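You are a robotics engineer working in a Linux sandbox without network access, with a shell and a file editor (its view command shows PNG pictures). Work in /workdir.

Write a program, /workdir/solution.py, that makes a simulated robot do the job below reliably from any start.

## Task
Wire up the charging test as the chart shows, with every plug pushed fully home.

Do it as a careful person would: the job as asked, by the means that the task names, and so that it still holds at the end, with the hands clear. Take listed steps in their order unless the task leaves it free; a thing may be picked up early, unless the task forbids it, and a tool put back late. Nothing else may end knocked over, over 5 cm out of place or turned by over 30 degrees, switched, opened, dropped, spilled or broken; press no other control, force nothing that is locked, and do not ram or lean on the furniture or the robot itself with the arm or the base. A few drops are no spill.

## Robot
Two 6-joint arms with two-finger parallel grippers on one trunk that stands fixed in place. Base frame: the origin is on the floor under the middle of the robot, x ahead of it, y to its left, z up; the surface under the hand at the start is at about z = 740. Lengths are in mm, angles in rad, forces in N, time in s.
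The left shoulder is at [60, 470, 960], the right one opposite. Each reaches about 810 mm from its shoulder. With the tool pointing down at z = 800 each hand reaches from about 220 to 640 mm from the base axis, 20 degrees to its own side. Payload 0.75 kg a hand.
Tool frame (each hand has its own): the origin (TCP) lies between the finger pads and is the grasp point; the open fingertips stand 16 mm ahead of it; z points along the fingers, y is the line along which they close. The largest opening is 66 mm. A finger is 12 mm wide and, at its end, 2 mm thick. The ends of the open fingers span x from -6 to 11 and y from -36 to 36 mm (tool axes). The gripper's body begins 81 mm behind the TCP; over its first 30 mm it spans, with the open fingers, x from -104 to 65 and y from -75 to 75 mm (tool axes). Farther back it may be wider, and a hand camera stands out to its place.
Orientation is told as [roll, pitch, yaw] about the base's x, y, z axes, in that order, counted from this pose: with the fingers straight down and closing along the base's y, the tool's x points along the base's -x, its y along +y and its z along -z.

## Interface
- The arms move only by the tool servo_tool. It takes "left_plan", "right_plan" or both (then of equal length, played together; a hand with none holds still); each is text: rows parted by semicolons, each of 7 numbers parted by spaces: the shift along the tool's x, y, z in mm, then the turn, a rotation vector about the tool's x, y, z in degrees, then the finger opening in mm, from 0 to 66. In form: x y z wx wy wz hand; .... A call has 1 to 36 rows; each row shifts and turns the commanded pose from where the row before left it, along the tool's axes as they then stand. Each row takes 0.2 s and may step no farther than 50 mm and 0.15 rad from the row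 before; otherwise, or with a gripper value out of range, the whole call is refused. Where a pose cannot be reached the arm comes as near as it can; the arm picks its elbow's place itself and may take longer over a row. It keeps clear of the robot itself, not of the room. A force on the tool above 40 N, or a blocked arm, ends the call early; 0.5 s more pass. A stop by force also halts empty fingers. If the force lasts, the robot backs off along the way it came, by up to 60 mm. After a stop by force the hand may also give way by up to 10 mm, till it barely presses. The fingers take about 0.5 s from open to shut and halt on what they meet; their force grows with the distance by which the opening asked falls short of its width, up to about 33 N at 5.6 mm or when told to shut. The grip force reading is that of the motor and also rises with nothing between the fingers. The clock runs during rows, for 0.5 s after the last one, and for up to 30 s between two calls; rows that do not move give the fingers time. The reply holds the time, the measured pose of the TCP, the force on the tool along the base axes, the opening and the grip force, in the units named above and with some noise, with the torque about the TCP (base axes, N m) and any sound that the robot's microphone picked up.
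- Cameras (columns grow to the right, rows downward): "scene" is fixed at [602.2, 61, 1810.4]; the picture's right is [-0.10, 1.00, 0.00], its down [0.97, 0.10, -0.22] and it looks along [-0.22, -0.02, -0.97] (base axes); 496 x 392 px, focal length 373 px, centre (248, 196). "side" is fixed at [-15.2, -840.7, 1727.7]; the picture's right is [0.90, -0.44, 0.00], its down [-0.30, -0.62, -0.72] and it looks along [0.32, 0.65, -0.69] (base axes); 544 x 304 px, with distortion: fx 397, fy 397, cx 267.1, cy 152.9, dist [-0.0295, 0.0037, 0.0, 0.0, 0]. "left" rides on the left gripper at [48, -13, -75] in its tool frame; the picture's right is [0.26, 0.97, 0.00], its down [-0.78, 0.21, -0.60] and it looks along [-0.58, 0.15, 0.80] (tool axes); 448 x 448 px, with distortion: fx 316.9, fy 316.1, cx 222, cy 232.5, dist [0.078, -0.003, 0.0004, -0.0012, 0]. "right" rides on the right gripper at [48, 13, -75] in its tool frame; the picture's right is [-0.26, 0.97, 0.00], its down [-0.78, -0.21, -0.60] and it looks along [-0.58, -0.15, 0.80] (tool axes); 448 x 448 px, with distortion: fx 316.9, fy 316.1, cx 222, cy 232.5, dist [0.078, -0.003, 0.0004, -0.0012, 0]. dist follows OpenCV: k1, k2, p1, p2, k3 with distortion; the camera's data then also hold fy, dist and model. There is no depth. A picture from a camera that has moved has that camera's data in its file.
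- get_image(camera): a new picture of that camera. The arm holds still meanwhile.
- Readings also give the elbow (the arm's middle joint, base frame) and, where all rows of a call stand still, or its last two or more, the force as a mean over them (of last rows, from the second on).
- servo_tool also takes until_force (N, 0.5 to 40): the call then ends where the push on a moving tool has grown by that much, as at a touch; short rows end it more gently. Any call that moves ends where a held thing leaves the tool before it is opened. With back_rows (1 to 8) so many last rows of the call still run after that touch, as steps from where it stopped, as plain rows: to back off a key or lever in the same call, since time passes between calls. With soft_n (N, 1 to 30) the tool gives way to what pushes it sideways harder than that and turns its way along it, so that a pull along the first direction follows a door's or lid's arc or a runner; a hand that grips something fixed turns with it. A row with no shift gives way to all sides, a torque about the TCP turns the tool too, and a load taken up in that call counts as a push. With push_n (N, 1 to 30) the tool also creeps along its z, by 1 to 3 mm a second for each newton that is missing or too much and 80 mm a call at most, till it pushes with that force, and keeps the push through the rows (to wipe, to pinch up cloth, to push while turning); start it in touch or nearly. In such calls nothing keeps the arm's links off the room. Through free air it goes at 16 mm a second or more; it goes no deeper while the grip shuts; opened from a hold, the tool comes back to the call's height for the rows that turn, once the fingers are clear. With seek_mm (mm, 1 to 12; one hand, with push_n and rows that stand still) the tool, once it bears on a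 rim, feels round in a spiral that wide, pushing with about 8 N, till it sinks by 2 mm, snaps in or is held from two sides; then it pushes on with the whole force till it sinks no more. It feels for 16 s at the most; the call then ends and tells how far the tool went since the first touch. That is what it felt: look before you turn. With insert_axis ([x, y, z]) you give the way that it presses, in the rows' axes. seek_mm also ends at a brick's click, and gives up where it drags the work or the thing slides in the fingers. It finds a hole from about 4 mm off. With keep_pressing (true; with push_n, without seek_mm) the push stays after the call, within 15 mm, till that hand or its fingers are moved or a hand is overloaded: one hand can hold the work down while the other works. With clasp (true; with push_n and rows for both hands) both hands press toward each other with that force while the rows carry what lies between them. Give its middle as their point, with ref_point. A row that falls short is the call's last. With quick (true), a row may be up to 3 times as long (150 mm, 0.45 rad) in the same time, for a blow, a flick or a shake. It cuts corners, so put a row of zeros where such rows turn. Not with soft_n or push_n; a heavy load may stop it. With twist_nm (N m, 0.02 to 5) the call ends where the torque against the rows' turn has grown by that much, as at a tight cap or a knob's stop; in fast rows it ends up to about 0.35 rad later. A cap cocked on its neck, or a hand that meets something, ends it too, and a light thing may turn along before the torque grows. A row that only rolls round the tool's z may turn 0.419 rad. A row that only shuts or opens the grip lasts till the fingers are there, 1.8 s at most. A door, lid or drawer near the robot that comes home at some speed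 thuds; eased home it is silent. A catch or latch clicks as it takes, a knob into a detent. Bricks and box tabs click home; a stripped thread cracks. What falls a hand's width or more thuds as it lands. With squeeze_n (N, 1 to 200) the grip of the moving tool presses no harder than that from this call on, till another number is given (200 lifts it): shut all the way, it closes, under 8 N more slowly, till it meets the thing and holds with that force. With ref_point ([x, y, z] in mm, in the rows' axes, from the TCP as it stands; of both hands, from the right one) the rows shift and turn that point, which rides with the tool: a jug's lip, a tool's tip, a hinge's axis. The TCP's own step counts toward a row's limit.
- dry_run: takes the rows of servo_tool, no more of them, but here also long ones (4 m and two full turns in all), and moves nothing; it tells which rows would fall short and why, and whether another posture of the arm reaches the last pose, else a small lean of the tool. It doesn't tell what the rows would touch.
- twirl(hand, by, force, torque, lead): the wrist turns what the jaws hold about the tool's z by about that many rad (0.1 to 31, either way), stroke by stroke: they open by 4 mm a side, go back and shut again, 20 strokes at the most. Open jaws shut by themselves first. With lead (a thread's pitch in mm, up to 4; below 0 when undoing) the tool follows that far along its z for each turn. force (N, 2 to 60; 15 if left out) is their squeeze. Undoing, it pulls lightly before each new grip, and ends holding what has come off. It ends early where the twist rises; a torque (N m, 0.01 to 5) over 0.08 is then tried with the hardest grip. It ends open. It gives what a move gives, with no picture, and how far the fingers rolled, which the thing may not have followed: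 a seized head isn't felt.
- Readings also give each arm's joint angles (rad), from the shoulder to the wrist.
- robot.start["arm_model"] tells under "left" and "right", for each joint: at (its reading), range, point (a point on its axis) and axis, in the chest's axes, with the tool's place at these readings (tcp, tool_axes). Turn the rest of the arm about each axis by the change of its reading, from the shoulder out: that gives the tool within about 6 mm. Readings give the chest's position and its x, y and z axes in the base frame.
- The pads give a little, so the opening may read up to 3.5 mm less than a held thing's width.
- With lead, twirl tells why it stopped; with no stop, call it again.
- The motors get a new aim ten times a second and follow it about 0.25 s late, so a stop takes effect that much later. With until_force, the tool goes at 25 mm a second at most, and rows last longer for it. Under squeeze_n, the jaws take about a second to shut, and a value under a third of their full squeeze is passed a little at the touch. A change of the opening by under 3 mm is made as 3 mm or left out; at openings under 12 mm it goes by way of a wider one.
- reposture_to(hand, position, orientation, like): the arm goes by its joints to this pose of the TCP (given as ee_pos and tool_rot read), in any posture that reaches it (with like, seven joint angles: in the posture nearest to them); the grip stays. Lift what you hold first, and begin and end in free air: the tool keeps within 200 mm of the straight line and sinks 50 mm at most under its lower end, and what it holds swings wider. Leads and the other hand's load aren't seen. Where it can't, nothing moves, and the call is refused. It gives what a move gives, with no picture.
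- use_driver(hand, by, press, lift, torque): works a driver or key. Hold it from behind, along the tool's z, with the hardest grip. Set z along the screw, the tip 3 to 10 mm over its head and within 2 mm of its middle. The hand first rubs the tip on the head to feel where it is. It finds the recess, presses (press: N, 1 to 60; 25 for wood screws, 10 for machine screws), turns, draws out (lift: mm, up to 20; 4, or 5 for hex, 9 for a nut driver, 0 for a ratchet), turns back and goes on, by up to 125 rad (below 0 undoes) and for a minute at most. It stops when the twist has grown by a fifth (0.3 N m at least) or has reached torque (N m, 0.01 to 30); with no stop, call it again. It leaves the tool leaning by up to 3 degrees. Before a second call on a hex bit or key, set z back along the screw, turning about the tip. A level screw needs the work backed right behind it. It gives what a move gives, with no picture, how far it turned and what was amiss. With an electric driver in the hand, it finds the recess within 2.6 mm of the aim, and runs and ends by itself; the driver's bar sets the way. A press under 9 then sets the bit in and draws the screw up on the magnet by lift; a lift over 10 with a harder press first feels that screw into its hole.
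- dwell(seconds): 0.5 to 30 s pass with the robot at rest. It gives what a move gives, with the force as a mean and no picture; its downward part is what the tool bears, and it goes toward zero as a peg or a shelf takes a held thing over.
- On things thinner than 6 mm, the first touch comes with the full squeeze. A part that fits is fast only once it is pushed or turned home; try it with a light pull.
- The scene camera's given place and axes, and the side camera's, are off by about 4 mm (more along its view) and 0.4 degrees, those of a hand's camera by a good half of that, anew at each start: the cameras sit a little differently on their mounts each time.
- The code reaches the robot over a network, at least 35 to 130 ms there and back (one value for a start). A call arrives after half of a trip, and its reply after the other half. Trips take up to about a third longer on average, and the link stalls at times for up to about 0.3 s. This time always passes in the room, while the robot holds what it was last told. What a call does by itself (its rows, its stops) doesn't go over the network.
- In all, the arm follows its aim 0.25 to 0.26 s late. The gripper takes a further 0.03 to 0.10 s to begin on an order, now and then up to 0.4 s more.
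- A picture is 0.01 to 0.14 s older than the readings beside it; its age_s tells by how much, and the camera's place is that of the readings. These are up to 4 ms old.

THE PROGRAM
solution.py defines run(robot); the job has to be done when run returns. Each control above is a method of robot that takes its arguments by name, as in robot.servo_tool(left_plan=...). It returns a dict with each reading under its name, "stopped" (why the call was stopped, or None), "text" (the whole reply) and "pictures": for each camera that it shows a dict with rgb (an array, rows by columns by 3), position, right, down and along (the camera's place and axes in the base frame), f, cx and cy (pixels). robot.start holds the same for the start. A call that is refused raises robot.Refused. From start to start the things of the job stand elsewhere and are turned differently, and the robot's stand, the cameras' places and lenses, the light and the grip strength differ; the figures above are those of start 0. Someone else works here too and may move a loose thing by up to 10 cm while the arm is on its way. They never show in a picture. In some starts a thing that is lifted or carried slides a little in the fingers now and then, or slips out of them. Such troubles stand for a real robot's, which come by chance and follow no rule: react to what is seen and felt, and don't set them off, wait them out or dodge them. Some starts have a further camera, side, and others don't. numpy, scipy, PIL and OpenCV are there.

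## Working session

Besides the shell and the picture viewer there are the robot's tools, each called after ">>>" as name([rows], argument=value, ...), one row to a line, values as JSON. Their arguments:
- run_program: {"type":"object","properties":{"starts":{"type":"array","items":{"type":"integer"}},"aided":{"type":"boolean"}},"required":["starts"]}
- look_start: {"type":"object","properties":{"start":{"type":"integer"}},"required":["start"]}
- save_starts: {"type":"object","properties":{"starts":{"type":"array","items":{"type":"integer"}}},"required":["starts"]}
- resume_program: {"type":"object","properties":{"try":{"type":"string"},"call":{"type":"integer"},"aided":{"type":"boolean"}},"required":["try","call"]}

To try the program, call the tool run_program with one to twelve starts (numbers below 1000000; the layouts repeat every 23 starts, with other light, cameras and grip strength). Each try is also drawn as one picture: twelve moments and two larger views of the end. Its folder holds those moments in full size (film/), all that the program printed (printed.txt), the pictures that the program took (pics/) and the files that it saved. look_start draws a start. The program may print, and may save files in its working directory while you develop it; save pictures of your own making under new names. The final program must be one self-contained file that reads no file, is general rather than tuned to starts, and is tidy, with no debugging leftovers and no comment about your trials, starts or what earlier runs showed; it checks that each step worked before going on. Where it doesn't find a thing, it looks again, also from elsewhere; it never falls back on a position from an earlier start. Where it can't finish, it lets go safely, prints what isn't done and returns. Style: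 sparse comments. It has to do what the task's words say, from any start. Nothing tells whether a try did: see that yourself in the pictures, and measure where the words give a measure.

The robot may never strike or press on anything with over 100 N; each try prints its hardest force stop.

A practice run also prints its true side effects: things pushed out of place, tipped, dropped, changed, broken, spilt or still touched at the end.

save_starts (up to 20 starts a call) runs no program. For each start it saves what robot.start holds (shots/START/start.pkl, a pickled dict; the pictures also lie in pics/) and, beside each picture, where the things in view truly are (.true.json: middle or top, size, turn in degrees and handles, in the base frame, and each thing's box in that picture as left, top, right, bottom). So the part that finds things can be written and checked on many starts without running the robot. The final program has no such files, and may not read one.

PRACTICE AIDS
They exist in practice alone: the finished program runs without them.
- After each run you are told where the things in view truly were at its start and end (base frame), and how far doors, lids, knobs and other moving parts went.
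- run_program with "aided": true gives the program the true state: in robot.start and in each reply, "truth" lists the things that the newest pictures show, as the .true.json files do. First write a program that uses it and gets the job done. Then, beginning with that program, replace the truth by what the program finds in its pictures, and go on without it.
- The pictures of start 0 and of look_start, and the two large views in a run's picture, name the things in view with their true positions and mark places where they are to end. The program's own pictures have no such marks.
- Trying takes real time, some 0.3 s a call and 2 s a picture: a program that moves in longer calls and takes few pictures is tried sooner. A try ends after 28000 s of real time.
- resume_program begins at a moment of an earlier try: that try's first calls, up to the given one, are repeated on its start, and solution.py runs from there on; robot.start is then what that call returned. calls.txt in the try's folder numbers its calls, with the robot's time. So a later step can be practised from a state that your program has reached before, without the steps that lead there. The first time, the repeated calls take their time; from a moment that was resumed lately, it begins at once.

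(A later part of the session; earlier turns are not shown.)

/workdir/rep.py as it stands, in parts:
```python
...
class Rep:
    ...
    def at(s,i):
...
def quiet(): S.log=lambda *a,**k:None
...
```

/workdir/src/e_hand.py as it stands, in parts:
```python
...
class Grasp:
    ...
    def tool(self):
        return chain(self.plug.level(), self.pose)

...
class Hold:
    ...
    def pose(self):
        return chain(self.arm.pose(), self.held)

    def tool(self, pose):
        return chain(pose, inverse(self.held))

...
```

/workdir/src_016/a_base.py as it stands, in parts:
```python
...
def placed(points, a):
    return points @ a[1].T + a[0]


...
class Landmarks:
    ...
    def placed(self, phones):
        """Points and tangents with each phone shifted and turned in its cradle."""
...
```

```bash
cd /workdir && cat src/f_job.py src/dbg.py
```

```text
# ---------------------------------------------------------------- the job

def hazard(plug, link):
    """How much a finished link's hanging cord would be in the way of taking a plug."""
    ys, (x, y, _) = np.array([SOCKETS[socket][1] for socket in link]), plug.pose[0] - 5 * plug.pose[1][:, 0]
    half = np.ptp(ys) / 2 + 6
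    depth, looped = 135 - 0.47 * half, link[0].startswith("HUB") and ys[0] < ys[1]
    near = norm(oval(-28, ys.mean(), depth, half, 25, 90, 270) - [x, y]).min()
    inside = norm([min(x + 28, 0) / depth, (y - ys.mean()) / half]) < 1
    return max(math.exp(-(near / 30) ** 2), inside * (0.9 if looped else 0.45)) + (x > -65 and np.abs(ys - y).min() < 35)


def schedule(leads, links):
    """For each lead and link, the least tangling to be expected if that pair is wired first."""
    places = [np.mean([plug.pose[0][1] for plug in lead[:2]]) for lead in leads]
    middles = [np.mean([SOCKETS[socket][1] for socket in link]) for link in links]

    def trouble(i, k, later):
        low, high = sorted([places[i], middles[k]])
        return (high - low) / 250 + sum(0.4 * (low < places[j] < high) + hazard(leads[j][0], links[k]) +
                                        hazard(leads[j][1], links[k]) for j in later)

    @functools.lru_cache(None)
    def options(loose, empty):
        return {(i, k): trouble(i, k, loose - {i}) + min(options(loose - {i}, empty - {k}).values(), default=0)
                for i in loose for k in empty if leads[i][0].kind == SOCKETS[links[k][0]][0]}

    return options(frozenset(range(len(leads))), frozenset(range(len(links))))


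class Job:
    def __init__(self, robot):
        self.cell, self.hold, self.survey, self.link = Cell(robot), None, None, None
        self.stations, self.leads, self.tried, self.straightened = {}, [], set(), set()
        self.failures, self.shifts = dict.fromkeys(CHART, 0), dict.fromkeys(SOCKETS, 0)

    def calibrate(self):
        """Finds the cameras on the hands, the devices, and how each arm's readings are off."""
        cell = self.cell
        views = {name: View(picture) for name, picture in cell.robot.start["pictures"].items()}
        for attempt in range(4):
            fits = {name: find_mount(views[name], cell.arms[name].mount, cell.arms[name].width) for name in HANDS}
            for name, (mount, share) in fits.items():
                if share > 0.7:
                    cell.arms[name].mount = mount
            for name, view in views.items():
                view.pose = view.given
            cameras = HANDS if attempt == 2 else set(views) - set(HANDS)
            score, row = max((find_row(views[name], BENCH_Z) for name in cameras), key=lambda found: found[0])
            log("mounts", [f[1] for f in fits.values()], "row", score, row)  #D
            if score > 0.2 and min(share for _, share in fits.values()) > 0.7:
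                cell.belief = Belief(row)
                for name, arm in cell.arms.items():
                    cell.belief.absorb(cell.frame(arm, views[name]), arm)
                if all(map(self.calibrate_arm, cell.arms.values())):
                    return
            cell.belief = Belief([0, 0, BENCH_Z, 0])
            for arm in cell.arms.values():
                arm.opening = OPEN
                arm.travel((np.array([300, (330 - 50 * attempt) * arm.side, 260]), lean(0, -0.15 * attempt * arm.side)))
            views = {name: cell.picture(name) for name in views}
        raise Trouble("the devices were not found")

    def calibrate_arm(self, arm):
        cell, good = self.cell, 0
        cell.take_turn(arm)
        arm.opening = OPEN
        for x, y, z, tilt, yaw in ((-170, 180, 180, 10, 0), (-120, 130, 90, 35, -0.4), (-110, 260, 80, 30, 0.2)):
            pose = np.array([x, y * arm.side, z]), lean(tilt, yaw * arm.side)
            arm.travel(pose, arm.postures(pose)[0])
            good += cell.absorb(cell.frame(arm, cell.picture(arm.name)), arm) > 0.6
        log("calibrated", arm.name, good, cell.belief.x[:13], np.degrees(cell.belief.x[cell.belief.OFFSET[arm.name]]))  #D
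        return good >= 2

    def look_around(self, height, span=()):
        """Surveys the bench from above, all of it or only around a span of y, and checks the plugs that are in."""
        cell, views = self.cell, []
        if height not in self.stations:
            self.stations[height] = choose_stations(cell, height)
        for arm, pose, y in sorted(self.stations[height], key=lambda station: station[0] is not cell.active):
            if not span or min(span) - 130 < y < max(span) + 130:
                cell.take_turn(arm)
                arm.opening = OPEN
                arm.travel(pose, arm.postures(pose)[0])
                views.append(cell.look(arm))
        self.survey = Survey([Layer(view, cell.solids()) for view in views])
        for socket in sorted(self.tried):
            if not span or min(span) - 45 < SOCKETS[socket][1] < max(span) + 45:
                self.check(socket, views)

    def inspect(self, view, socket):
        """The plug that a picture shows in a socket, how far it stands out, and its skew in degrees; or None."""
        plug = self.cell.plug_in(socket)
        size, pivot = view.focal[0] / norm(plug.pose[0] - view.pose[0]), np.eye(6)
        pivot[1, 5], pivot[2, 4] = -plug.half[0], plug.half[0]
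        doubt = pivot @ np.diag(spread([4, 0.5, 0.4], [1, 1.5, 3]) ** 2) @ pivot.T
        pose, _, share = fit_plug(view, plug.kind, plug.pose, doubt, (5, 4, 3, 2, 2), int(4 + 4 * size))
        score, axis = contrast(view, plug.kind, pose), pose[1][:, 0]
        out, *aside = self.cell.belief.socket(socket)[0] - pose[0] - axis * plug.half[0]
        skew = math.degrees(norm(axis - plug.pose[1][:, 0]))
        log("  gap", socket, "%.2f %.2f out %.1f skew %.0f" % (share, score, out, skew), np.array(aside))  #D
        self.fitted = pose  #D
        if share > 0.45 and score > 0.3 and norm(aside) < 2.5 and out < plug.nose + 2:
            return Plug(plug.kind, (pose[0], plug.pose[1]), socket=socket), out, skew

    def check(self, socket, views):
        """Has a close look at a socket unless these pictures plainly show it as it is thought to be."""
        corners, seated = plug_corners(SOCKETS[socket][0], self.cell.plug_in(socket).pose, 2), socket in self.cell.seated
        views = sorted(views, key=lambda view: -sharpness(view, corners).min())[:3]
        sightings = filter(None, (self.inspect(view, socket) for view in views if sharpness(view, corners).min() > 0.4))
        limit = 20 if socket in self.straightened else 6
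        if seated != any(not seated or out < 2 and skew < limit for _, out, skew in sightings):
            plug = self.cell.plug_in(socket)
            way = best_way(holders(self.cell, [Grasp(plug, tilt, space=5.5) for tilt in (40, 32, 24, 15)]), plug.pose)
            log("REVISIT", socket)  #D
            if way:
                self.approach(way, 36)
                self.verify(way, socket)

    def verify(self, way, socket, heard=False):
        """With the open hand just behind a socket: notes whether its plug is home, and presses it in if not."""
        cell, grasp = self.cell, way.grasp
        for attempt in range(4):
            view = cell.look(way.arm)
            sighting = self.inspect(view, socket)
            snap(view, "after", [plug_outline(view, SOCKETS[socket][0], self.fitted)[0]])  #D
            if not (sighting or heard):
                break
            grasp.plug, out, skew = sighting or (grasp.plug, 0, 0)
            if out < 2 + 1.2 * heard and (skew < 5 or socket in self.straightened):
                cell.seated.add(socket)
                return
            log("REPRESS", socket, attempt)  #D
            cell.seated.discard(socket)
            self.straightened.add(socket)
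            self.hold, snaps = pinch(way.arm, grasp), cell.snaps
            if attempt < 2:
                self.hold.move(self.hold.facing(socket, grasp.plug.nose - out), push=10, ramp=3)
                self.hold.press(socket)
            else:
                self.hold.insert(socket)
            heard = cell.snaps > snaps
            self.let_go()
        if socket in cell.seated or attempt:
            cell.seated.discard(socket)
            self.link = next(link for link in CHART if socket in link)
            raise Trouble(f"the plug is not in {socket}")

    def find_leads(self, links):
        """The leads of the same colours as those of these links that are not yet wired at both ends."""
        cell, found = self.cell, []
        for kinds in sorted({tuple(SOCKETS[socket][0] for socket in link) for link in links}):
            alike = [link for link in self.open_links() if SOCKETS[link[0]][0] == kinds[0]]
            seated = [cell.plug_in(socket) for link in alike for socket in link if socket in cell.seated]
            found += self.survey.leads(kinds, len(alike), seated, self.leads)
        self.leads = found + [old for old in self.leads if not any(old[0].near(new[0]) or old[1].near(new[1]) for new in found)]
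        return found

    def choose(self):
        """The plug to fetch next, its socket, and its other end."""
        seated = self.cell.seated
        self.link = min(self.open_links(), key=lambda link: self.failures[link] - 2.5 * bool(set(link) & seated))
        if set(self.link) & seated:
            other, socket = sorted(self.link, key=lambda socket: socket not in seated)
            for a, b, margin in self.find_leads([self.link]):
                if other in (a.socket, b.socket) and margin > 8 - 1.5 * self.failures[self.link]:
                    return (a, socket, b) if b.socket else (b, socket, a)
            raise Trouble(f"the cord from {other} cannot be followed")
        links = [link for link in CHART if not set(link) & seated]
        leads = [lead for lead in self.find_leads(links) if not (lead[0].socket or lead[1].socket)]
        costs = schedule(leads, links)
        if not costs:
            raise Trouble("a lead is missing")
        i, k = min(costs, key=lambda pair: costs[pair] + 0.6 * self.failures[links[pair[1]]] + 2 * (leads[pair[0]][2] < 6))
        log("plan", [(leads[i][0].pose[0][1].round(), links[k][0], round(c, 1)) for (i, k), c in sorted(costs.items(), key=lambda o: o[1])[:4]])  #D
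        self.link, (a, b, _) = links[k], leads[i]
        if a.kind == b.kind and a.pose[0][1] > b.pose[0][1]:
            a, b = b, a

        def bother(plug, socket, mate):
            first = self.cell.plug_in(socket)
            drag, (x, y, _) = max(0, norm(mate.tail() - first.tail()) - 220), mate.pose[0] - first.pose[0]
            buried = max((hazard(mate, link) for link in CHART if set(link) <= seated), default=0)
            return drag + 150 * math.exp(-(y / 30) ** 2 - (x / 110) ** 2) + 120 * buried + 60 * (not self.reaches(plug, socket))

        options = sorted([(a, self.link[0], b), (b, self.link[1], a)], key=lambda option: bother(*option))
        return options[self.failures[self.link] // 2 % 2]

    def before(self, socket):
        return shifted(self.cell.plug_in(socket).pose, -EX * 6)

    def reaches(self, plug, socket):
        return plug.upright() and bool(best_way(holders(self.cell, [Grasp(plug, 40), Grasp(plug, 24)]), self.before(socket)))

    def staging(self, plug, socket, mate, surroundings):
        """A way to a clear place on the bench from where the plug can be brought to its socket."""
        roll = 0 if plug.upright() else (0.6, -0.6)[self.shifts[socket] % 2]
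        grasps = [Grasp(plug, *how, roll=roll) for how in itertools.product((40, 24, 10, -10), (0, 1), (-9, -2, 5), (7, 4.5))]
        grasps += [Grasp(plug, tilt, flip, 0, 5.5, steps) for tilt, flip, steps
                   in itertools.product((40, 20, 0), (0, 1), range(6, 40, 3))]
        options = holders(self.cell, [grasp.among(surroundings) for grasp in grasps])[:36]
        spots, goal, outs = [], self.before(socket), ways_out(plug, surroundings)
        for x, y, yaw in itertools.product(range(-80, -221, -20), range(-420, 421, 30), (0, -0.6, 0.6)):
            spot = Plug(plug.kind, (np.array([x, y, plug.half[2]]), turn(yaw)))
            away, taut = norm(spot.pose[0] - plug.pose[0]), norm(spot.tail() - mate.tail()) > 215
            if away > 35 and not (mate.socket and taut):
                twist = abs(wrap(yaw - heading(plug.pose[1])))
                cost = 0.6 * away + 0.4 * norm(spot.pose[0] - goal[0]) + 20 * abs(yaw) + 10 * twist + 40 * taut
                buried = max((hazard(spot, link) for link in CHART if set(link) <= self.cell.seated), default=0)
                spots.append((0.03 * (cost + 0.6 * self.survey.litter(spot.pose)) + 4 * buried, spot))
        best, least = None, math.inf
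        for cost, spot in sorted(spots, key=lambda option: option[0])[:250 if options else 0]:
            if cost + options[0][1].cost < least:
                cost += 4 * sum(not self.reaches(Plug(plug.kind, shifted(spot.pose, EY * d)), socket) for d in (20, -20))
                pose = at_height(spot.pose, plug.pose[0][2])
                way = best_way([option for option in options if cost + option[1].cost < least], pose, outs)
                if way and cost + way.cost < least:
                    best, least = way, cost + way.cost
        return best

    def approach(self, way, distance):
        self.cell.take_turn(way.arm)
        way.arm.opening = way.grasp.opening
        way.arm.travel(backed(way.grasp.tool(), distance), way.posture)

    def pick(self, way):
        """Takes a plug from the bench, slides it clear and lifts it."""
        arm, grasp, plug = way.arm, way.grasp, way.grasp.plug
        log("pick", arm.name, plug.kind, plug.pose[0], round(math.degrees(heading(plug.pose[1]))), grasp.how, "mess %.1f cost %.1f" % (grasp.mess, way.cost), "out", way.out[0] - plug.pose[0], way.posture)  #D
        self.approach(way, 40)
        view = self.cell.look(arm)
        if not grasp.steps:
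            seen = grasp.plug = identify(view, plug.kind, plug.pose[0], heading(plug.pose[1]), 4, 25)
            log("  above %.2f" % seen.score, seen.upright(), show(gap(seen.pose, plug.pose)))  #D
            snap(view, "above", [plug_outline(view, plug.kind, seen.pose)[0]])  #D
            if seen.score < 0.4 or norm(seen.pose[0] - plug.pose[0]) > 12 or seen.upright() != plug.upright():
                raise Trouble("the plug does not lie where it was seen")
        if grasp.steps: snap(view, "above", [plug.cord[:40], [grasp.tool()[0] + grasp.tool()[1] @ PINCH]])  #D
        hold = self.hold = pinch(arm, grasp)
        if not grasp.steps and abs(arm.width + 1.1 - grasp.width) > 1.6:
            self.let_go()
            raise Trouble("the fingers did not shut on the plug alone")
        if plug.upright() and not grasp.steps:
            hold.look(0.7, [2, 0.5, 2])
        out = shifted(hold.pose(), way.out[0] - plug.pose[0])
        hold.carry(out, at_height(out, LIFT), step=14)
        return hold

    def fetch(self, plug, socket, mate):
        """Plugs one plug in, or first moves it to a better place."""
        cell = self.cell
        log("=====", socket)  #D
        surroundings = Surroundings(self.survey, plug, [cell.plug_in(other) for other in cell.seated])
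        grasps = [Grasp(plug, tilt, 0, along, space).among(surroundings) for tilt, along, space
                  in itertools.product((40, 32, 24, 15), (-8, -5, -2, 1, 4), (7, 4.5)) if plug.upright()]
        way = best_way(holders(cell, grasps), self.before(socket), ways_out(plug, surroundings))
        log("direct", way and ("%.1f %.1f" % (way.grasp.mess, way.cost), way.grasp.how))  #D
        stuck = self.failures[self.link] > 2 + 2 * self.shifts[socket]
        if not way or stuck or way.grasp.mess > 4 + 4 * self.shifts[socket]:
            detour = self.staging(plug, socket, mate, surroundings)
            if detour and (not way or stuck or detour.grasp.mess < way.grasp.mess - 2):
                log("STAGE", detour.goal[0], heading(detour.goal[1]))  #D
                self.shifts[socket] += 1
                self.failures[self.link] += self.shifts[socket] > 3
                self.pick(detour).lay(detour.goal)
                plug.pose, self.hold = detour.goal, None
                return
        if not way:
            raise Trouble("the plug is out of reach")
        hold = self.pick(way)
        front = hold.facing(socket, -STAND_OFF)
        hold.carry(at_height(front, LIFT), front, step=25)
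        hold.look(0.5, [1, 2, 1])
        snaps = cell.snaps
        self.tried.add(socket)
        hold.insert(socket)
        self.let_go()
        plug.pose, self.shifts[socket] = cell.plug_in(socket).pose, 0
        self.straightened.discard(socket)
        cell.seated.add(socket)
        self.verify(way, socket, cell.snaps > snaps)
        log("SEATED", socket)  #D

    def let_go(self):
        hold, self.hold = self.hold, None
        hold.release()

    def recover(self):
        """Lays down whatever is held, away from the devices, and draws the fingers back."""
        hold, self.hold = self.hold, None
        if hold and hold.pose()[0][2] > 15 and not hold.lost():
            place, R = hold.pose()
            spot = np.array([min(place[0], -100), place[1], hold.plug.half[2]]), turn(heading(R))
            try:
                hold.move(at_height(spot, place[2]), step=12, ramp=3)
                return hold.lay(spot)
            except Trouble:
                pass
        if hold:
            hold.release()

    def open_links(self):
        return [link for link in CHART if not set(link) <= self.cell.seated]

    def work(self):
        self.calibrate()
        span, setbacks = (), 0
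        for _ in range(60):
            if setbacks > 20:
                break
            try:
                self.look_around((240, 200, 275)[setbacks % 3], span)
                if not self.open_links():
                    break
                pops, (plug, socket, mate) = self.cell.pops, self.choose()
                self.fetch(plug, socket, mate)
                begun = len(set(self.link) & self.cell.seated) == 1 and self.cell.pops == pops
                span = (plug.pose[0][1], mate.pose[0][1]) if begun and not self.failures[self.link] else ()
            except (Trouble, self.cell.robot.Refused) as trouble:
                log("TROUBLE", trouble)  #D
                span, setbacks = (), setbacks + 1
                self.failures[self.link or CHART[0]] += 1
                self.recover()
                if setbacks > 7: break  #D


def run(robot):
    job = Job(robot)
    for step in (job.work, job.recover, *(arm.park for arm in job.cell.arms.values())):
        try:
            step()
        except (Trouble, robot.Refused) as trouble:
            print("Stopped:", trouble)
    for link in job.open_links():
        print("Not done: %s to %s" % link)


import pickle, time, os
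np.set_printoptions(linewidth=220, suppress=True, precision=2)
REC = []
def log(*a, **k):
    with open('say.txt', 'a') as f: print('[%d]' % len(REC), *a, file=f, **k)
def record(cell, tool, arguments, reply):
    r = dict(reply); r['tool'] = tool; r['args'] = arguments; r['x'] = cell.belief.x.copy()
    r['aim'] = {h: (a.aim.copy(), a.q.copy(), a.lead.copy()) for h, a in cell.arms.items()}
    r['mount'] = {h: a.mount for h, a in cell.arms.items()}; r['width'] = {h: a.width for h, a in cell.arms.items()}; r['doubt'] = cell.belief.doubt.copy() if r['pictures'] else None
    r['seated'] = set(cell.seated); REC.append(r)
    odd = [l for l in reply['text'].split('\n') if not l.startswith(('left', 'right', 'chest', 'clock', 'taken', 'stops so'))]
    if odd or reply['stopped']: log('REPLY', reply['stopped'], odd)
def show(d): return d*[1,1,1,57.3,57.3,57.3]
def sketch(sv, leads):
    if not hasattr(sv,'im'):
        b=sv.quality.argmax(0)
        sv.im=(np.take_along_axis(np.array([l.flat for l in sv.layers]),b[None,...,None],0)[0]*(sv.quality.max(0)>0)[...,None]).clip(0,255).astype(np.uint8)[...,::-1].copy()
    im=sv.im
    line=lambda c,closed,col:cv2.polylines(im,[((c-Layer.CORNER)[:,::-1]*16).astype(np.int32)],closed,col,1,cv2.LINE_AA,4)
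    for lead,col in zip(leads,[(255,0,0),(0,150,0),(255,0,255),(0,0,0)]):
        if lead[0].kind=='round': col=(255,255,0)
        for q in lead[:2]:
            c=np.array([[1,1],[1,-1],[-1,-1],[-1,1]])*q.half[:2];line(np.r_[c[:1],[[q.half[0]+q.nose,0]],c[1:]]@q.level()[1][:2,:2].T+q.pose[0][:2],True,col)
        line(lead[0].cord[:,:2],False,col)
    sv.picture=im[::-1,::-1]
    if REC: cv2.imwrite('s_%04d_survey.jpg'%len(REC),sv.picture,[1,88])
def snap(view, name, points=None, scale=2):
    im = cv2.resize(view.rgb[..., ::-1], None, fx=scale, fy=scale, interpolation=cv2.INTER_CUBIC)
    for k, P in enumerate(points or []):
        if len(P):
            for u in view.project(np.array(P)).clip(-999,999): cv2.circle(im, tuple(int(v) for v in ((u + .5) * scale - .5) * 16), 12, [(255, 0, 255), (0, 255, 0), (255, 255, 0), (0, 0, 255)][k % 4], -1, cv2.LINE_AA, 4)
    cv2.imwrite('s_%04d_%s.jpg' % (len(REC), name), im[::-1, ::-1], [1, 88])
_run = run
def run(robot):
    try: _run(robot)
    except Exception:
        import traceback; log(traceback.format_exc()); raise
    finally:
        pickle.dump([robot.start] + REC, open('log.pkl', 'wb'))
```

```bash
cd /workdir && cat st.sh sh.sh mk.sh; ./st.sh 017; cat q7.py; cat off.py; cat rep.py | head -60; nproc
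```

```text
#!/bin/bash
# st.sh run : compact status per start
for d in /workdir/runs/$1*; do echo "== $(basename $d)"; grep "SEATED\|TROUBLE\|STAGE\|REVISIT\|REPRESS\|REFUSED\|Error\|pop\|REPLY [^N]\|PHONE" $d/say.txt | sed 's/ phone//;s/REPLY None//;s/REPLY stopped.*/STOP/;s/\(REFUSED .\).*/\1/;s/\(STAGE\).*/\1/;s/\(PHONE .\).*/\1/;s/SEATED /+/' | tr '\n' ' '; echo; echo "taps $(grep -c 'tap aim' $d/say.txt)"; done
#!/bin/bash
# sh.sh run start from to
awk -v a=$3 -v b=$4 -F'[][]' '$2+0>=a && $2+0<=b' runs/$1*_start$2/say.txt | sed 's/np.float64//g;s/array//g;s/  */ /g;s/\[ /[/g' | grep -v "${5:-candidate}" | cut -c1-${W:-170}
#!/bin/bash
cd /workdir; cat $(for f in "$@"; do echo src/$f*.py; done) src/dbg.py > solution.py; python3 -c "import solution"
== 017_start1
[42] TROUBLE the fingers did not come down around the plug [84] +HUB 3 [91] STAGE [116] REVISIT HUB 3 [145] +METER IN [186] +HUB 1 [217] +GREEN [259] +RED [265] STAGE [310] +HUB 2 [356] +METER OUT [399] +YELLOW [418] TROUBLE a lead is missing [456] +HUB IN [498] +SUPPLY OUT 
taps 10
== 017_start10
[68] STOP [71] TROUBLE the plug is not in HUB IN [117] +METER OUT [147] +YELLOW [191] STOP [199] STOP [208] STOP [218] STOP [221] REPRESS HUB IN 0 [226] TROUBLE the plug is not between the fingers [270] +RED [278] STAGE [303] TROUBLE the cord from RED cannot be followed [320] STAGE [322] TROUBLE the plug does not lie where it was seen [343] STAGE [346] TROUBLE the plug does not lie where it was seen [393] +GREEN [401] TROUBLE the cord from GREEN cannot be followed [418] TROUBLE the cord from GREEN cannot be followed [439] TROUBLE the cord from GREEN cannot be followed 
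taps 10
== 017_start13
[81] STOP [89] STOP [92] TROUBLE the plug is not in HUB IN [147] +GREEN [182] +HUB 1 [212] TROUBLE the fingers did not come down around the plug [231] REVISIT HUB IN [260] +YELLOW [268] STAGE [312] +METER OUT [331] REVISIT HUB IN [334] REPRESS HUB IN 0 [342] TROUBLE the plug slipped out of the fingers [386] TROUBLE the plug cannot be made out in the fingers [412] REVISIT SUPPLY OUT [416] REPRESS SUPPLY OUT 0 [419] TROUBLE the plug is not between the fingers [438] REVISIT HUB IN [442] REVISIT SUPPLY OUT [476] +RED [508] +HUB 2 [527] REVISIT SUPPLY OUT [530] STAGE [564] REVISIT SUPPLY OUT [594] +HUB 3 [611] REVISIT HUB IN [615] REVISIT SUPPLY OUT [639] +METER IN [658] REVISIT HUB IN [662] REVISIT SUPPLY OUT [664] STAGE [699] REVISIT SUPPLY OUT [727] +HUB IN [746] REVISIT SUPPLY OUT [760]  ['heard: pop'] [760] TROUBLE another plug was pulled out [780] REVISIT METER IN [784] TROUBLE the plug is not in METER IN [805] REVISIT SUPPLY OUT [839] +METER IN [860] REVISIT SUPPLY OUT [887] +SUPPLY OUT 
taps 18
== 017_start3
[60] +HUB 1 [69] STAGE [118] +GREEN [158] +HUB IN [189] +SUPPLY OUT [230] +METER OUT [262] +YELLOW [289] TROUBLE the plug sits askew in the fingers [323] STOP [339] +HUB 2 [350] TROUBLE the cord from HUB 2 cannot be followed [379] TROUBLE the fingers did not shut on the plug alone [397] TROUBLE the plug does not lie where it was seen [416] STAGE [419] TROUBLE the plug does not lie where it was seen [459] +HUB 3 [488]  ['heard: pop'] [488] TROUBLE another plug was pulled out [508] REVISIT HUB 2 [510] TROUBLE the plug is not in HUB 2 [552] +METER IN [571] STAGE [605] REVISIT GREEN [607] REPRESS GREEN 0 [623] REVISIT METER IN [626] REPRESS METER IN 0 [641] STAGE [649] TROUBLE the plug is not between the fingers 
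taps 9
== 017_start9
[13] PHONE 3 [60] +HUB IN [93] STOP [106] TROUBLE the plug is not in SUPPLY OUT [127] STAGE [137] TROUBLE the plug is not between the fingers [158] REVISIT SUPPLY OUT [185] STOP [194] STOP [203] STOP [212] STOP [221] STOP [232] +SUPPLY OUT [280] +YELLOW [310] +METER OUT [337] TROUBLE the fingers did not come down around the plug [352] STAGE [415] +HUB 3 [456] +METER IN [500] +HUB 1 [541] +GREEN [604] +RED [628] +HUB 2 
taps 25
import re,glob,sys,math,numpy as np
import solution as S
from solution import wrap
np.set_printoptions(precision=0,suppress=True)
def strain(a,ha,b,hb,T):
    s=(np.arange(24)+.5)/24;k=np.arange(1,5);modes=np.sin(np.pi*np.outer(k,s))*np.sqrt(2)/(np.pi*k)[:,None]
    w=np.zeros(4);goal=complex(*(b-a))/296
    for _ in range(25):
        t=np.exp(1j*(ha+np.pi+T*s+w@modes));e=goal-t.mean();J=(1j*t*modes).mean(1);J=np.array([J.real,J.imag])
        w=w+0.5*(J.T@np.linalg.solve(J@J.T+2e-4*np.eye(2),np.array([e.real,e.imag])+J@w)-w)
    return T*T+w@w,abs(e)*296
def tail(p,h): return p-14*np.array([np.cos(h),np.sin(h)])
num=r'(-?[\d.]+)'
def end(t):
    m=re.search(r'\[\s*'+num+r',\s*'+num+r'\]\), (-?\d+), '+num,t)
    if m: return np.array([float(m[1]),float(m[2])]),math.radians(int(m[3])),None,float(m[4])
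    n=re.search(r"'(.*?)'",t)[1];return np.array([-15,S.SOCKETS[n][1]]),0.,n,1
for f in sorted(glob.glob('runs/01[5-9]*/say.txt')):
    leads=[];pend=None;last=-1
    L=open(f).read().replace('np.float64(','').replace('array','').split('\n')
    for n,l in enumerate(L):
        m=re.match(r'\[(\d+)\]\s+lead (\(.*?\)) (\(.*\)) cost',l)
        if m:
            if int(m[1])!=last: leads=[];last=int(m[1])
            leads.append((end(m[2]),end(m[3])))
            if pend:
                i,kind,goal,gh,mate,E,sock=pend
                for x,y in (leads[-1],leads[-1][::-1]):
                    if (x[2]==sock if sock else (y[2]==mate[2] if mate[2] else np.linalg.norm(x[0]-goal)<30)):
                        d=(y[0]-mate[0],y[1]-mate[1],y[3]) if sock or not mate[2] else (x[0]-goal,x[1]-gh,x[3])
                        print('%3.0f'%E[0],'%3.0f'%E[1],f[5:16],i,sock or 'stage',mate[2],goal,mate[0],'%4.0f'%math.degrees(mate[1]),'-> moved %3.0f turned %4.0f score %.2f'%(np.linalg.norm(d[0]),math.degrees(wrap(d[1])),d[2]));pend=None;break
        if '=====' in l: sock=l.split('===== ')[1];stage=None;pend=None
        m=re.search(r'STAGE \[(.*?)\] (\S+)',l)
        if m: stage=np.array(m[1].split(),float)[:2],float(m[2])
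        m=re.match(r'\[(\d+)\] pick \w+ (\w+) \[(.*?)\]',l)
        if m:
            p=np.array(m[3].split(),float)[:2]
            for a,b in leads:
                for x,y,sg in ((a,b,1),(b,a,-1)):
                    if np.linalg.norm(x[0]-p)<3 and (stage or not y[2]):
                        goal,gh=stage or (np.array([-15,S.SOCKETS[sock][1]]),0.)
                        if m[2]=='round': sg=1 if x[0][1]>y[0][1] else -1
                        T=sg*np.pi+wrap(y[1]-gh)
                        pend=(int(m[1]),m[2],goal,gh,y,strain(tail(goal,gh),gh,tail(y[0],y[1]),y[1],T),None if stage else sock)
from rep import *
import time,re
class Refused(Exception): pass
def job_at(R,i):
    R.Refused=Refused
    idx=[];j=i
    while j>0:
        r=R.L[j]
        if r['pictures']:
            R.at(j);h=list(r['pictures'])[0];a=R.cell.arms[h]
            if a.width>60 and a.pose()[0][2]>190: idx.append(j)
            elif idx: break
        j-=1
        if len(idx)>=8 or (idx and j<idx[-1]-8): break
    views=[seen(R,j) for j in idx[::-1]]
    R.at(i);R.cell.seated=set(R.L[i]['seated'])
    job=S.Job(R);job.cell=R.cell
    job.survey=S.Survey([S.Layer(v,R.cell.solids()) for v in views]);job.views=views
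    return job
def cloudpic(job,plug,sur,way=None):
    im=mosaic(job.survey).copy();c=(plug.pose[0][:2]-S.Layer.CORNER).astype(int)
    K=2;im=cv2.resize(im,None,fx=K,fy=K,interpolation=cv2.INTER_CUBIC)
    f=lambda P:((P[:,:2]-S.Layer.CORNER+.5)[:,::-1]*K).astype(np.int32)
    o=np.argsort(sur.points[:,2]);im2=im.copy()
    for (u,v),z in zip(f(sur.points[o]),sur.points[o,2]): cv2.rectangle(im2,(u-1,v-1),(u+2,v+2),(int(255-z*4.5),int(z*4.5),0),-1)
    im=cv2.addWeighted(im,.55,im2,.45,0)
    cv2.polylines(im,[f(plug.cord[:45])],False,(0,0,255))
    if way:
        for sol in S.finger_solids(way.grasp.opening): cv2.polylines(im,[cv2.convexHull(f(S.placed(sol,way.grasp.tool())))],True,(255,0,255))
        cv2.polylines(im,[f(np.array([plug.pose[0],way.out[0],way.goal[0]]))],False,(0,160,0))
    im=cv2.copyMakeBorder(im,300,300,300,300,0)
    return np.ascontiguousarray(im[300+c[0]*K-190:300+c[0]*K+130,300+c[1]*K-190:300+c[1]*K+190][::-1,::-1])
from tools import *
import solution as S
np.set_printoptions(linewidth=220, suppress=True, precision=2)
S.log=lambda *a,**k:print(*a,**k)
class Rep:
    def __init__(s,run):
        s.L=log(run);s.start=s.L[0];s.cell=S.Cell(s);s.B=s.cell.belief
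        for h,arm in s.cell.arms.items(): arm.mount=S.find_mount(S.View(s.start['pictures'][h]),arm.mount,arm.width)[0]
    def at(s,i):
        r=s.L[i];s.B.x=r['x'].copy()
        if r.get('doubt') is not None: s.B.doubt=r['doubt'].copy()
        j=i
        while 'left_ee_pos' not in s.L[j]: j-=1
        for h,a in s.cell.arms.items():
            a.read(s.L[j])
            if 'mount' in r: a.mount=r['mount'][h]
        if r['pictures']:
            h=list(r['pictures'])[0];v=S.View(r['pictures'][h])
            if h in S.HANDS: return s.cell.arms[h],s.cell.frame(s.cell.arms[h],v)
def draw(v,pts=(),scale=2,crop=None):
    im=cv2.resize(v.rgb[...,::-1],None,fx=scale,fy=scale,interpolation=cv2.INTER_CUBIC)
    for k,P in enumerate(pts):
        if len(P):
            for u in v.project(np.array(P)): cv2.circle(im,tuple(int(x) for x in ((u+.5)*scale-.5)*16),14,[(255,0,255),(0,255,0),(255,255,0),(0,0,255)][k%4],-1,cv2.LINE_AA,4)
    if crop:
        c=v.project(np.array(pts[0])).mean(0)*scale;im=cv2.getRectSubPix(im,(crop,crop),tuple(map(float,c)))
    return np.ascontiguousarray(im[::-1,::-1])
def sheet(ims,cols,out='v/m.jpg'):
    ims=list(ims)+[ims[0]*0]*(-len(ims)%cols)
    cv2.imwrite(out,np.vstack([np.hstack(ims[i:i+cols]) for i in range(0,len(ims),cols)]))

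def quiet(): S.log=lambda *a,**k:None
def pics(R): return [i for i,r in enumerate(R.L) if i and r['pictures']]
def seen(R,i):
    arm,v=R.at(i);v.share=R.B.absorb(v,arm);return v
def true_plugs(things,row):
    out=[]
    for t in things:
        if 'plug' in t['name']:
            k=t['name'].split()[0];R=S.turn(np.radians(t['yaw']+90));out.append((k,(np.array(t['centre'])-row-R[:,0]*S.PLUGS[k][2]/2,R),t['tilt'],t['foot_top_z']))
    return out
def rowof(s): return np.array([537,0,740.])+rowoff(s)
def path(p):
    trail,i,L=p;out=[]
    for place,par in trail[::-1]: out.append(place[i]);i=par[i]
    return np.array(out)
def mosaic(sv):
    b=sv.quality.argmax(0)
    return (np.take_along_axis(np.array([l.flat for l in sv.layers]),b[None,...,None],0)[0]*(sv.quality.max(0)>0)[...,None]).clip(0,255).astype(np.uint8)[...,::-1].copy()
def mark(im,p):
    for q in [p]:
        c=np.array([[1,1],[1,-1],[-1,-1],[-1,1]])*q.half[:2];c=np.r_[c[:1],[[q.half[0]+q.nose,0]],c[1:]]@q.pose[1][:2,:2].T+q.pose[0][:2]
        cv2.polylines(im,[((c-S.Layer.CORNER)[:,::-1]*16).astype(np.int32)],True,{'wide':(255,0,0),'narrow':(0,160,0),'round':(0,0,255)}[q.kind],1,cv2.LINE_AA,4)
2
```

```bash
cd /workdir && ./sh.sh 017 1 28 44; echo ----; ./sh.sh 017 13 198 213; echo ----; ./sh.sh 017 9 325 338; echo ---; ./sh.sh 017 3 277 324; echo; ./sh.sh 017 1 415 419 xxx
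```

```text
[34] lead (([-18., 409.]), -2, 0.94) (([-24., 304.]), -4, 0.98) cost 6 margin 69
[34] lead (([-93., -315.]), -32, 0.98) (([-145., -404.]), -30, 0.98) cost 5 margin 70
[34] lead (([-51., 126.]), -32, 0.99) (([-106., 37.]), -31, 1.0) cost 7 margin 67
[34] lead (([-102., 177.]), -32, 0.87) (([-157., 88.]), -32, 0.83) cost 18 margin 57
[34] plan [((-315.0), 'METER OUT', (1.9)), ((126.0), 'HUB 3', (1.9)), ((177.0), 'HUB 3', (2.7)), ((126.0), 'HUB 1', (3.1))]
[34] ===== METER OUT
[34] direct ('0.0 0.0', (40, 0, -2, 7, 0))
[34] pick right wide [-92.57 -314.67 4.22] -32 (40, 0, -2, 7, 0) mess 0.0 cost 0.0 out [0. 0. 0.] [0.75 0.25 2.09 -0.91 0.89 1.96]
[37] above 1.00 True [-0.7 0.26 0.77 1.41 -0.46 0.3 ]
[42] TROUBLE the fingers did not come down around the plug
[42] stations 1629 [('left', ([-100, 160, 200])), ('right', ([-160, -360, 200])), ('left', ([-160, 360, 200])), ('right', ([-100, -280, 200])), ('left', ([-220, 40, 200])
----
[203] gap GREEN phone 0.96 0.95 out -0.2 skew 0 [0.1 0.06]
[203] gap HUB 1 0.93 0.97 out 0.2 skew 1 [0.03 0.16]
[203] gap HUB IN 0.37 0.27 out -6.3 skew 13 [-0.98 0.12]
[203] gap HUB IN 0.39 0.17 out -5.1 skew 12 [-1.72 0.87]
[203] gap HUB IN 0.44 0.21 out -4.0 skew 3 [-2.12 -1.34]
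[203] lead (([-38., -41.]), 1, 0.92) (([-92., -220.]), -49, 0.79) cost 4 margin 71
[203] lead (([-43., 397.]), -4, 0.98) (([-49., 293.]), -4, 0.95) cost -2 margin 77
[203] lead (([-72., 32.]), -9, 0.94) (([-89., -71.]), -12, 0.96) cost 0 margin 75
[203] lead (([-132., -319.]), 29, 0.88) (([-81., -409.]), 29, 0.84) cost 5 margin 70
[203] plan [((-41.0), 'SUPPLY OUT', (2.1)), ((32.0), 'HUB 3', (2.3)), ((-319.0), 'METER OUT', (2.6)), ((397.0), 'HUB 2', (2.8))]
[203] ===== HUB 3
[203] direct ('0.0 0.0', (40, 0, -2, 7, 0))
[203] pick right wide [-71.62 31.81 4.12] -9 (40, 0, -2, 7, 0) mess 0.0 cost 0.0 out [0. 0. 0.] [1.29 0.66 1.37 2.36 -1.17 -1.35]
[206] above 1.00 True [1.17 -0.47 0.48 -1.17 0.5 -1.69]
[212] TROUBLE the fingers did not come down around the plug
[212] stations 1684 [('left', ([-100, 160, 275])), ('right', ([-220, -160, 275])), ('left', ([-160, 360, 275])), ('right', ([-100, -160, 275])), ('right', ([-100, -400, 2
----
[329] gap HUB IN 1.00 0.86 out -0.1 skew 3 [-0.27 0.03]
[329] gap METER OUT 0.83 0.91 out 0.8 skew 1 [0.64 0.05]
[329] gap SUPPLY OUT 1.00 0.78 out 0.4 skew 1 [0.24 0.07]
[329] gap YELLOW phone 0.93 0.79 out -0.2 skew 0 [-0.41 0.02]
[329] lead (([-30., 339.]), -29, 0.92) (([-83., 249.]), -30, 0.93) cost 11 margin 64
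[329] lead (([-91., 93.]), -4, 0.61) (([-101., -10.]), -1, 0.93) cost 22 margin 53
[329] lead (([-174., 112.]), -21, 0.75) (([-208., 16.]), -19, 0.76) cost 14 margin 61
[329] plan [((93.0), 'HUB 3', (1.4)), ((93.0), 'HUB 1', (2.1)), ((112.0), 'HUB 1', (2.3)), ((339.0), 'HUB 2', (2.4))]
[329] ===== METER IN
[329] direct ('0.6 1.0', (40, 0, -2, 7, 0))
[329] pick right narrow [-100.82 -9.55 3.76] -1 (40, 0, -2, 7, 0) mess 0.6 cost 1.0 out [0. 0. 0.] [1.16 0.69 1.31 -0.82 0.97 1.59]
[332] above 1.00 True [0.81 -0.84 0.89 0.96 -0.18 -3.19]
[337] TROUBLE the fingers did not come down around the plug
---
[277] gap GREEN phone 0.98 0.89 out -0.4 skew 0 [0.28 0.05]
[277] gap HUB 1 0.86 0.93 out 0.4 skew 1 [0.4 0.04]
[277] gap HUB IN 1.00 0.91 out -0.4 skew 2 [0.52 0.03]
[277] gap METER OUT 0.74 0.89 out 0.8 skew 0 [-0.2 0.07]
[277] gap SUPPLY OUT 1.00 0.81 out -0.4 skew 1 [0.35 0.02]
[277] gap YELLOW phone 1.00 0.79 out -0.0 skew 1 [-0.06 0.03]
[277] lead (([-41., 37.]), -74, 0.89) (([-141., -10.]), -79, 0.8) cost 12 margin 58
[277] lead (([-145., 257.]), -21, 0.85) (([-180., 158.]), -20, 0.77) cost 16 margin 59
[277] plan [((37.0), 'HUB 3', (0.7)), ((37.0), 'HUB 2', (1.8)), ((257.0), 'HUB 3', (2.4)), ((257.0), 'HUB 2', (2.6))]
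[277] ===== HUB 3
[277] direct ('0.0 5.2', (15, 0, 1, 7, 0))
[277] pick left wide [-41.01 37.22 4.15] -74 (15, 0, 1, 7, 0) mess 0.0 cost 5.2 out [0. 0. 0.] [0.81 0.7 1.17 0.1 1.06 -0.58]
[279] absorb left n 825 blur 1.3 share 0.49
[279] above 0.98 True [-0.02 -1.11 -0.36 0.52 -2.05 0.3 ]
[282] at miss 0.6 share 0.97 [0.47 -0.04 0.07 -0.13 0.4 -1.16] [-0.24 -0.64 0.04 0.15 0.08 -0.13]
[283] width 15.8 17.0
[284] hand 1.00 [0.21 -0.04 0.18 0.07 -0.5 0.26] w 15.8
[284] absorb left n 350 blur 1.2 share 0.30
[287] hand 0.70 [-0.49 0.07 0.22 -0.09 -3.46 -0.11] w 15.8
[287] absorb left n 121 blur 1.3 share 0.61
[289] hand 0.97 [-0.1 -0.27 0.04 -0.11 -0.53 0.3 ] w 15.8
[289] absorb left n 91 blur 1.4 share 0.67
[289] TROUBLE the plug sits askew in the fingers
[294] stations 1720 [('right', ([-100, -80, 200])), ('right', ([-280, -400, 200])), ('left', ([-160, 280, 200])), ('right', ([-280, -80, 200])), ('left', ([-220, 360, 200
[296] absorb left n 85 blur 1.7 share 0.32
[307] absorb right n 100 blur 1.6 share 0.58
[311] absorb right n 123 blur 1.6 share 0.52
[313] absorb right n 442 blur 1.2 share 0.68
[313] gap GREEN phone 0.96 0.96 out -0.2 skew 0 [0.5 0.05]
[313] gap HUB 1 0.88 0.96 out 0.2 skew 0 [0.3 0.06]
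[313] gap HUB 3 0.00 0.00 out 7.4 skew 7 [-1.28 -0.28]
[313] gap HUB 3 0.00 0.00 out 10.5 skew 3 [1.11 0.44]
[313] gap HUB 3 0.00 0.00 out 0.6 skew 2 [3.42 -1.79]
[313] gap HUB IN 1.00 0.96 out -0.2 skew 3 [0.16 0.07]
[313] gap METER OUT 0.77 0.96 out 0.3 skew 0 [0.28 0.12]
[313] gap SUPPLY OUT 1.00 0.82 out -0.5 skew 2 [0.42 0.06]
[313] gap YELLOW phone 0.98 0.81 out -0.2 skew 0 [-0.18 0.06]
[313] lead (([-145., 256.]), -21, 0.87) (([-179., 159.]), -19, 0.92) cost 2 margin 73
[313] lead (([-92., 1.]), -48, 0.87) (([-146., -6.]), -66, 0.81) cost 20 margin 54
[313] plan [((1.0), 'HUB 3', (0.6)), ((256.0), 'HUB 2', (0.7)), ((1.0), 'HUB 2', (1.8)), ((256.0), 'HUB 3', (2.7))]
[313] ===== HUB 2
[313] direct ('0.0 0.0', (40, 0, -2, 7, 0))
[313] pick left wide [-144.7 256.49 4.13] -21 (40, 0, -2, 7, 0) mess 0.0 cost 0.0 out [0. 0. 0.] [0.89 -0.13 2.62 1.61 -0.32 -1.27]
[317] above 1.00 True [2.48 -0.09 -0.38 -1.42 0.69 0.73]
[323] REPLY stopped in row 1 (left hand): the force on the tool passed its limit at 47 N (the readings are from after the stop); the commanded pose is now the measured on
[324] at miss 1.6 share 0.95 [-1.28 -0.09 0.87 0.17 0.09 -0.64] [-1.05 0.86 0.89 -0.14 -0.33 0.14]

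[418] absorb left n 80 blur 1.4 share 0.65
[418] gap GREEN phone 0.96 0.96 out -0.5 skew 1 [-0.29 0.08]
[418] gap HUB 1 0.93 0.99 out 0.2 skew 2 [0.07 0.14]
[418] gap HUB 2 0.98 0.96 out 0.3 skew 2 [-0.08 0.17]
[418] gap HUB 3 1.00 0.93 out 0.2 skew 1 [-0.28 -0.02]
[418] gap METER IN 0.79 0.95 out 0.5 skew 1 [-0.55 -0.01]
[418] gap METER OUT 0.86 0.97 out 0.2 skew 1 [0.78 0.08]
[418] gap RED phone 1.00 0.97 out -0.6 skew 1 [-0.28 0.12]
[418] gap YELLOW phone 0.98 0.69 out -0.2 skew 1 [-0.13 0.06]
[418] candidate [-159. -123.] 0 [(0.59, np.True_), (0.59, np.True_)]
[418] candidate [-108. 439.] 180 [(0.53, np.True_), (0.53, np.True_)]
[418] candidate [-159. -227.] 0 [(0.78, np.True_), (0.78, np.True_)]
[418] candidate [13. 440.] 170 [(0.48, np.True_), (0.48, np.True_)]
[418] candidate [-35. 440.] 0 [(0.58, np.True_), (0.58, np.True_)]
[418] candidate [20. 108.] 180 [(0.25, np.True_), (0.25, np.True_)]
[418] candidate [-232. -121.] 10 [(0.12, np.True_), (0.12, np.True_)]
[418] candidate [20. -269.] 180 [(0.2, np.True_), (0.2, np.True_)]
[418] candidate [15. -165.] 180 [(0.15, np.True_), (0.15, np.True_)]
[418] candidate [-7. -125.] 100 [(0.18, np.True_), (0.18, np.True_)]
[418] candidate [-231. -227.] 350 [(0.18, np.True_), (0.18, np.True_)]
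[418] candidate [-215. -120.] 170 [(0.19, np.True_), (0.19, np.True_)]
[418] candidate [-7. 84.] 100 [(0.11, np.True_), (0.11, np.True_)]
[418] candidate [-202. -225.] 170 [(0.16, np.True_), (0.16, np.True_)]
[418] TROUBLE a lead is missing
[418] stations 1499 [('right', ([-160, -360, 275])), ('left', ([-220, 120, 275])), ('right', ([-100, -240, 275])), ('left', ([-220, 360, 275])), ('right', ([-160, -120, 2
```

```bash
cd /workdir && cat > q8.py <<'E'
from rep import *
import sys
quiet()
for spec in sys.argv[1:]:
    run,a,b=spec.split(':');R=Rep(run);print(spec)
    for i in range(int(a),int(b)+1):
        r=R.L[i]
        if r['pictures']: print(i,'pic');continue
        R.at(i);h=[k[:-5] for k in r['args'] if k.endswith('_plan')] or [r['args']['hand']];arm=R.cell.arms[h[0]]
        aim,q,lead=r['aim'][h[0]];p=arm.pose();pa=R.B.tool(arm,aim)
        print(i,r['tool'][:5],r['args'].get(h[0]+'_plan','').count(';')+1,'pinch',S.placed(S.PINCH,p).round(1),'aim-q',((aim-q)*1000).round(0),'q',q.round(2),'F',arm.force.round(0),'w',arm.width,r['stopped'] and 'STOP')
E
python3 q8.py 017_start1:35:42 017_start13:204:212 017_start9:330:337 017_start3:314:326
```

```text
017_start1:35:42
35 servo 18 pinch [-249.4  399.7  206.8] aim-q [ -1. -15.  -0.   2.  -2.   7.] q [ 0.31 -0.34  2.24 -0.02  1.23  0.33] F [ 5. -3.  1.] w 65.9 None
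36 servo 16 pinch [-119.2 -301.4   31.5] aim-q [ 4. -3. -5. -3.  5.  5.] q [ 0.76  0.48  2.13 -1.13  0.76  2.27] F [1. 1. 2.] w 31.0 None
37 pic
38 servo 1 pinch [ -97.5 -305.9   16.1] aim-q [ -6.  -7.  -8. -17.  -1.  14.] q [ 0.71  0.55  2.08 -1.2   0.73  2.31] F [-2. -2.  3.] w 31.0 None
39 servo 1 pinch [-101.8 -307.4   14.6] aim-q [  1. -36.  12. -13.  -3.   6.] q [ 0.71  0.55  2.09 -1.21  0.73  2.33] F [ 4.  2. -4.] w 31.0 None
40 servo 5 pinch [ -92.3 -311.9    6.1] aim-q [-5. -5. -8. -8.  1.  6.] q [ 0.68  0.58  2.08 -1.26  0.71  2.35] F [-3. -2.  3.] w 31.0 None
41 servo 1 pinch [ -96.3 -317.2    4.5] aim-q [ 6. -6.  7. -9.  2.  4.] q [ 0.68  0.58  2.08 -1.25  0.72  2.34] F [2. 0. 3.] w 31.0 None
42 servo 1 pinch [ -93.  -311.1    8.4] aim-q [  5. -25. -10. -11.   2.  10.] q [ 0.68  0.57  2.08 -1.25  0.71  2.35] F [-1. -1. -3.] w 31.0 None
017_start13:204:212
204 repos 1 pinch [-99.1  30.7 111.9] aim-q [ -849.  -782.   723. -2300.  2271.   173.] q [ 1.29  0.67  1.38  2.36 -1.17 -1.34] F [-2. -8.  1.] w 66.0 None
205 servo 4 pinch [-101.4   36.2   25.3] aim-q [  4.  -8. -11. -12.   8.   9.] q [ 1.3   0.84  1.38  2.29 -1.04 -1.18] F [-2. -6.  2.] w 31.0 None
206 pic
207 servo 1 pinch [-85.3  34.4  11.7] aim-q [ -5.  -2. -25.  -6.   2.  -3.] q [ 1.27  0.88  1.36  2.28 -1.02 -1.18] F [-2. -8.  3.] w 31.0 None
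208 servo 1 pinch [-81.6  36.4  15.2] aim-q [ -7. -19. -13.  -4.   5.  -4.] q [ 1.26  0.88  1.34  2.28 -1.03 -1.18] F [-3. -5.  1.] w 31.0 None
209 servo 1 pinch [-81.7  34.6  12.9] aim-q [ -7. -19.  -3.  -3.   0.  -5.] q [ 1.26  0.88  1.35  2.28 -1.02 -1.18] F [ 1.  5. -1.] w 31.0 None
210 servo 5 pinch [-76.3  34.4   4.3] aim-q [-15.  -2. -19.  -4.   4.  -5.] q [ 1.25  0.9   1.34  2.27 -1.01 -1.18] F [-6. -8.  7.] w 30.6 None
211 servo 1 pinch [-76.1  34.8   4.3] aim-q [-18.  -2. -18.  -2.  -1.  -3.] q [ 1.25  0.91  1.33  2.27 -1.01 -1.19] F [-5. -8.  6.] w 31.1 None
212 servo 1 pinch [-75.7  35.2   4.4] aim-q [-21.  -5. -14.  -1.   1.   2.] q [ 1.25  0.91  1.33  2.27 -1.01 -1.18] F [-4. -6.  6.] w 31.2 None
017_start9:330:337
330 servo 18 pinch [-244.3  399.3  207.7] aim-q [ -9. -16.  -1.   4.  -2.   8.] q [ 0.33 -0.34  2.25 -0.07  1.18  0.29] F [ 4. -2.  2.] w 65.9 None
331 servo 14 pinch [-131.3  -12.1   28.4] aim-q [  4.  -4. -16.  -5.   5.   6.] q [ 1.16  0.85  1.35 -0.92  0.84  1.76] F [-2. -3.  3.] w 26.9 None
332 pic
333 servo 1 pinch [-108.2  -13.4   12.1] aim-q [  0.  -4. -24.  -4.   7.   6.] q [ 1.13  0.93  1.24 -0.9   0.87  1.77] F [-4. -8.  3.] w 26.9 None
334 servo 1 pinch [-110.7   -9.2   13.7] aim-q [  7. -25. -16.  -8.   1.   4.] q [ 1.14  0.94  1.23 -0.9   0.88  1.77] F [-2. -3. -1.] w 26.9 None
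335 servo 5 pinch [-106.3   -7.2    5.1] aim-q [-12.  -4. -18. -10.  -3.  -6.] q [ 1.13  0.96  1.21 -0.91  0.87  1.76] F [-5. -8.  5.] w 26.7 None
336 servo 1 pinch [-105.4   -5.5    5. ] aim-q [-15.  -6.  -7.  -7.   1.   5.] q [ 1.13  0.97  1.21 -0.91  0.86  1.76] F [-3.  3.  6.] w 27.4 None
337 servo 1 pinch [-105.4   -6.2    5.2] aim-q [-18. -23.  -7.   1.   4.  -2.] q [ 1.13  0.97  1.21 -0.91  0.86  1.76] F [-0.  5.  1.] w 27.0 None
017_start3:314:326
314 servo 18 pinch [-200.  -400.3  206.1] aim-q [ -3. -11.  -1.   1.  -4.   8.] q [ 0.3  -0.33  2.25 -0.02  1.22  0.3 ] F [3. 1. 1.] w 65.7 None
315 repos 1 pinch [-170.1  266.7  120.2] aim-q [ -577.  -219.  -360. -1661.  1534.  1544.] q [ 0.89 -0.13  2.61  1.62 -0.32 -1.28] F [0. 0. 2.] w 65.7 None
316 servo 4 pinch [-170.8  263.2   36.2] aim-q [ -0.   9.  -6. -18. -19.  24.] q [ 0.89  0.26  2.64  0.67 -0.49 -0.27] F [-2.  2.  3.] w 30.7 None
317 pic
318 servo 1 pinch [-153.5  262.3   14. ] aim-q [  0.  11. -20.   2.  -9.   5.] q [ 0.85  0.38  2.59  0.56 -0.55 -0.17] F [-3.  1.  4.] w 30.7 None
319 servo 1 pinch [-151.8  261.1   11.9] aim-q [  4.   4. -14.  -7.  -4.   2.] q [ 0.85  0.39  2.58  0.58 -0.55 -0.19] F [-2.  2.  2.] w 30.7 None
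320 servo 1 pinch [-152.1  259.3   12.5] aim-q [  7. -12.  -0.   6. -15.   8.] q [ 0.85  0.39  2.58  0.56 -0.54 -0.18] F [ 2. -3. -5.] w 30.7 None
321 servo 5 pinch [-145.1  258.     4.1] aim-q [ -4.  10. -20.  -7.  -8.  15.] q [ 0.84  0.44  2.55  0.54 -0.57 -0.17] F [-15.   8.  23.] w 31.0 None
322 servo 1 pinch [-144.9  257.8    4.1] aim-q [ -5.  10. -22.  -7.   5.   6.] q [ 0.84  0.44  2.55  0.54 -0.57 -0.15] F [-18.  11.  32.] w 31.3 None
323 servo 1 pinch [-145.1  257.9    4.5] aim-q [ -7.  11. -26.  -6.  11.  -6.] q [ 0.84  0.44  2.55  0.53 -0.57 -0.15] F [0. 0. 1.] w 30.7 STOP
324 pic
325 servo 2 pinch [-145.2  256.9    4.6] aim-q [ 0. -1. -0. 12.  2. -8.] q [ 0.84  0.44  2.55  0.52 -0.57 -0.14] F [-1. -1.  1.] w 15.8 None
326 pic
```

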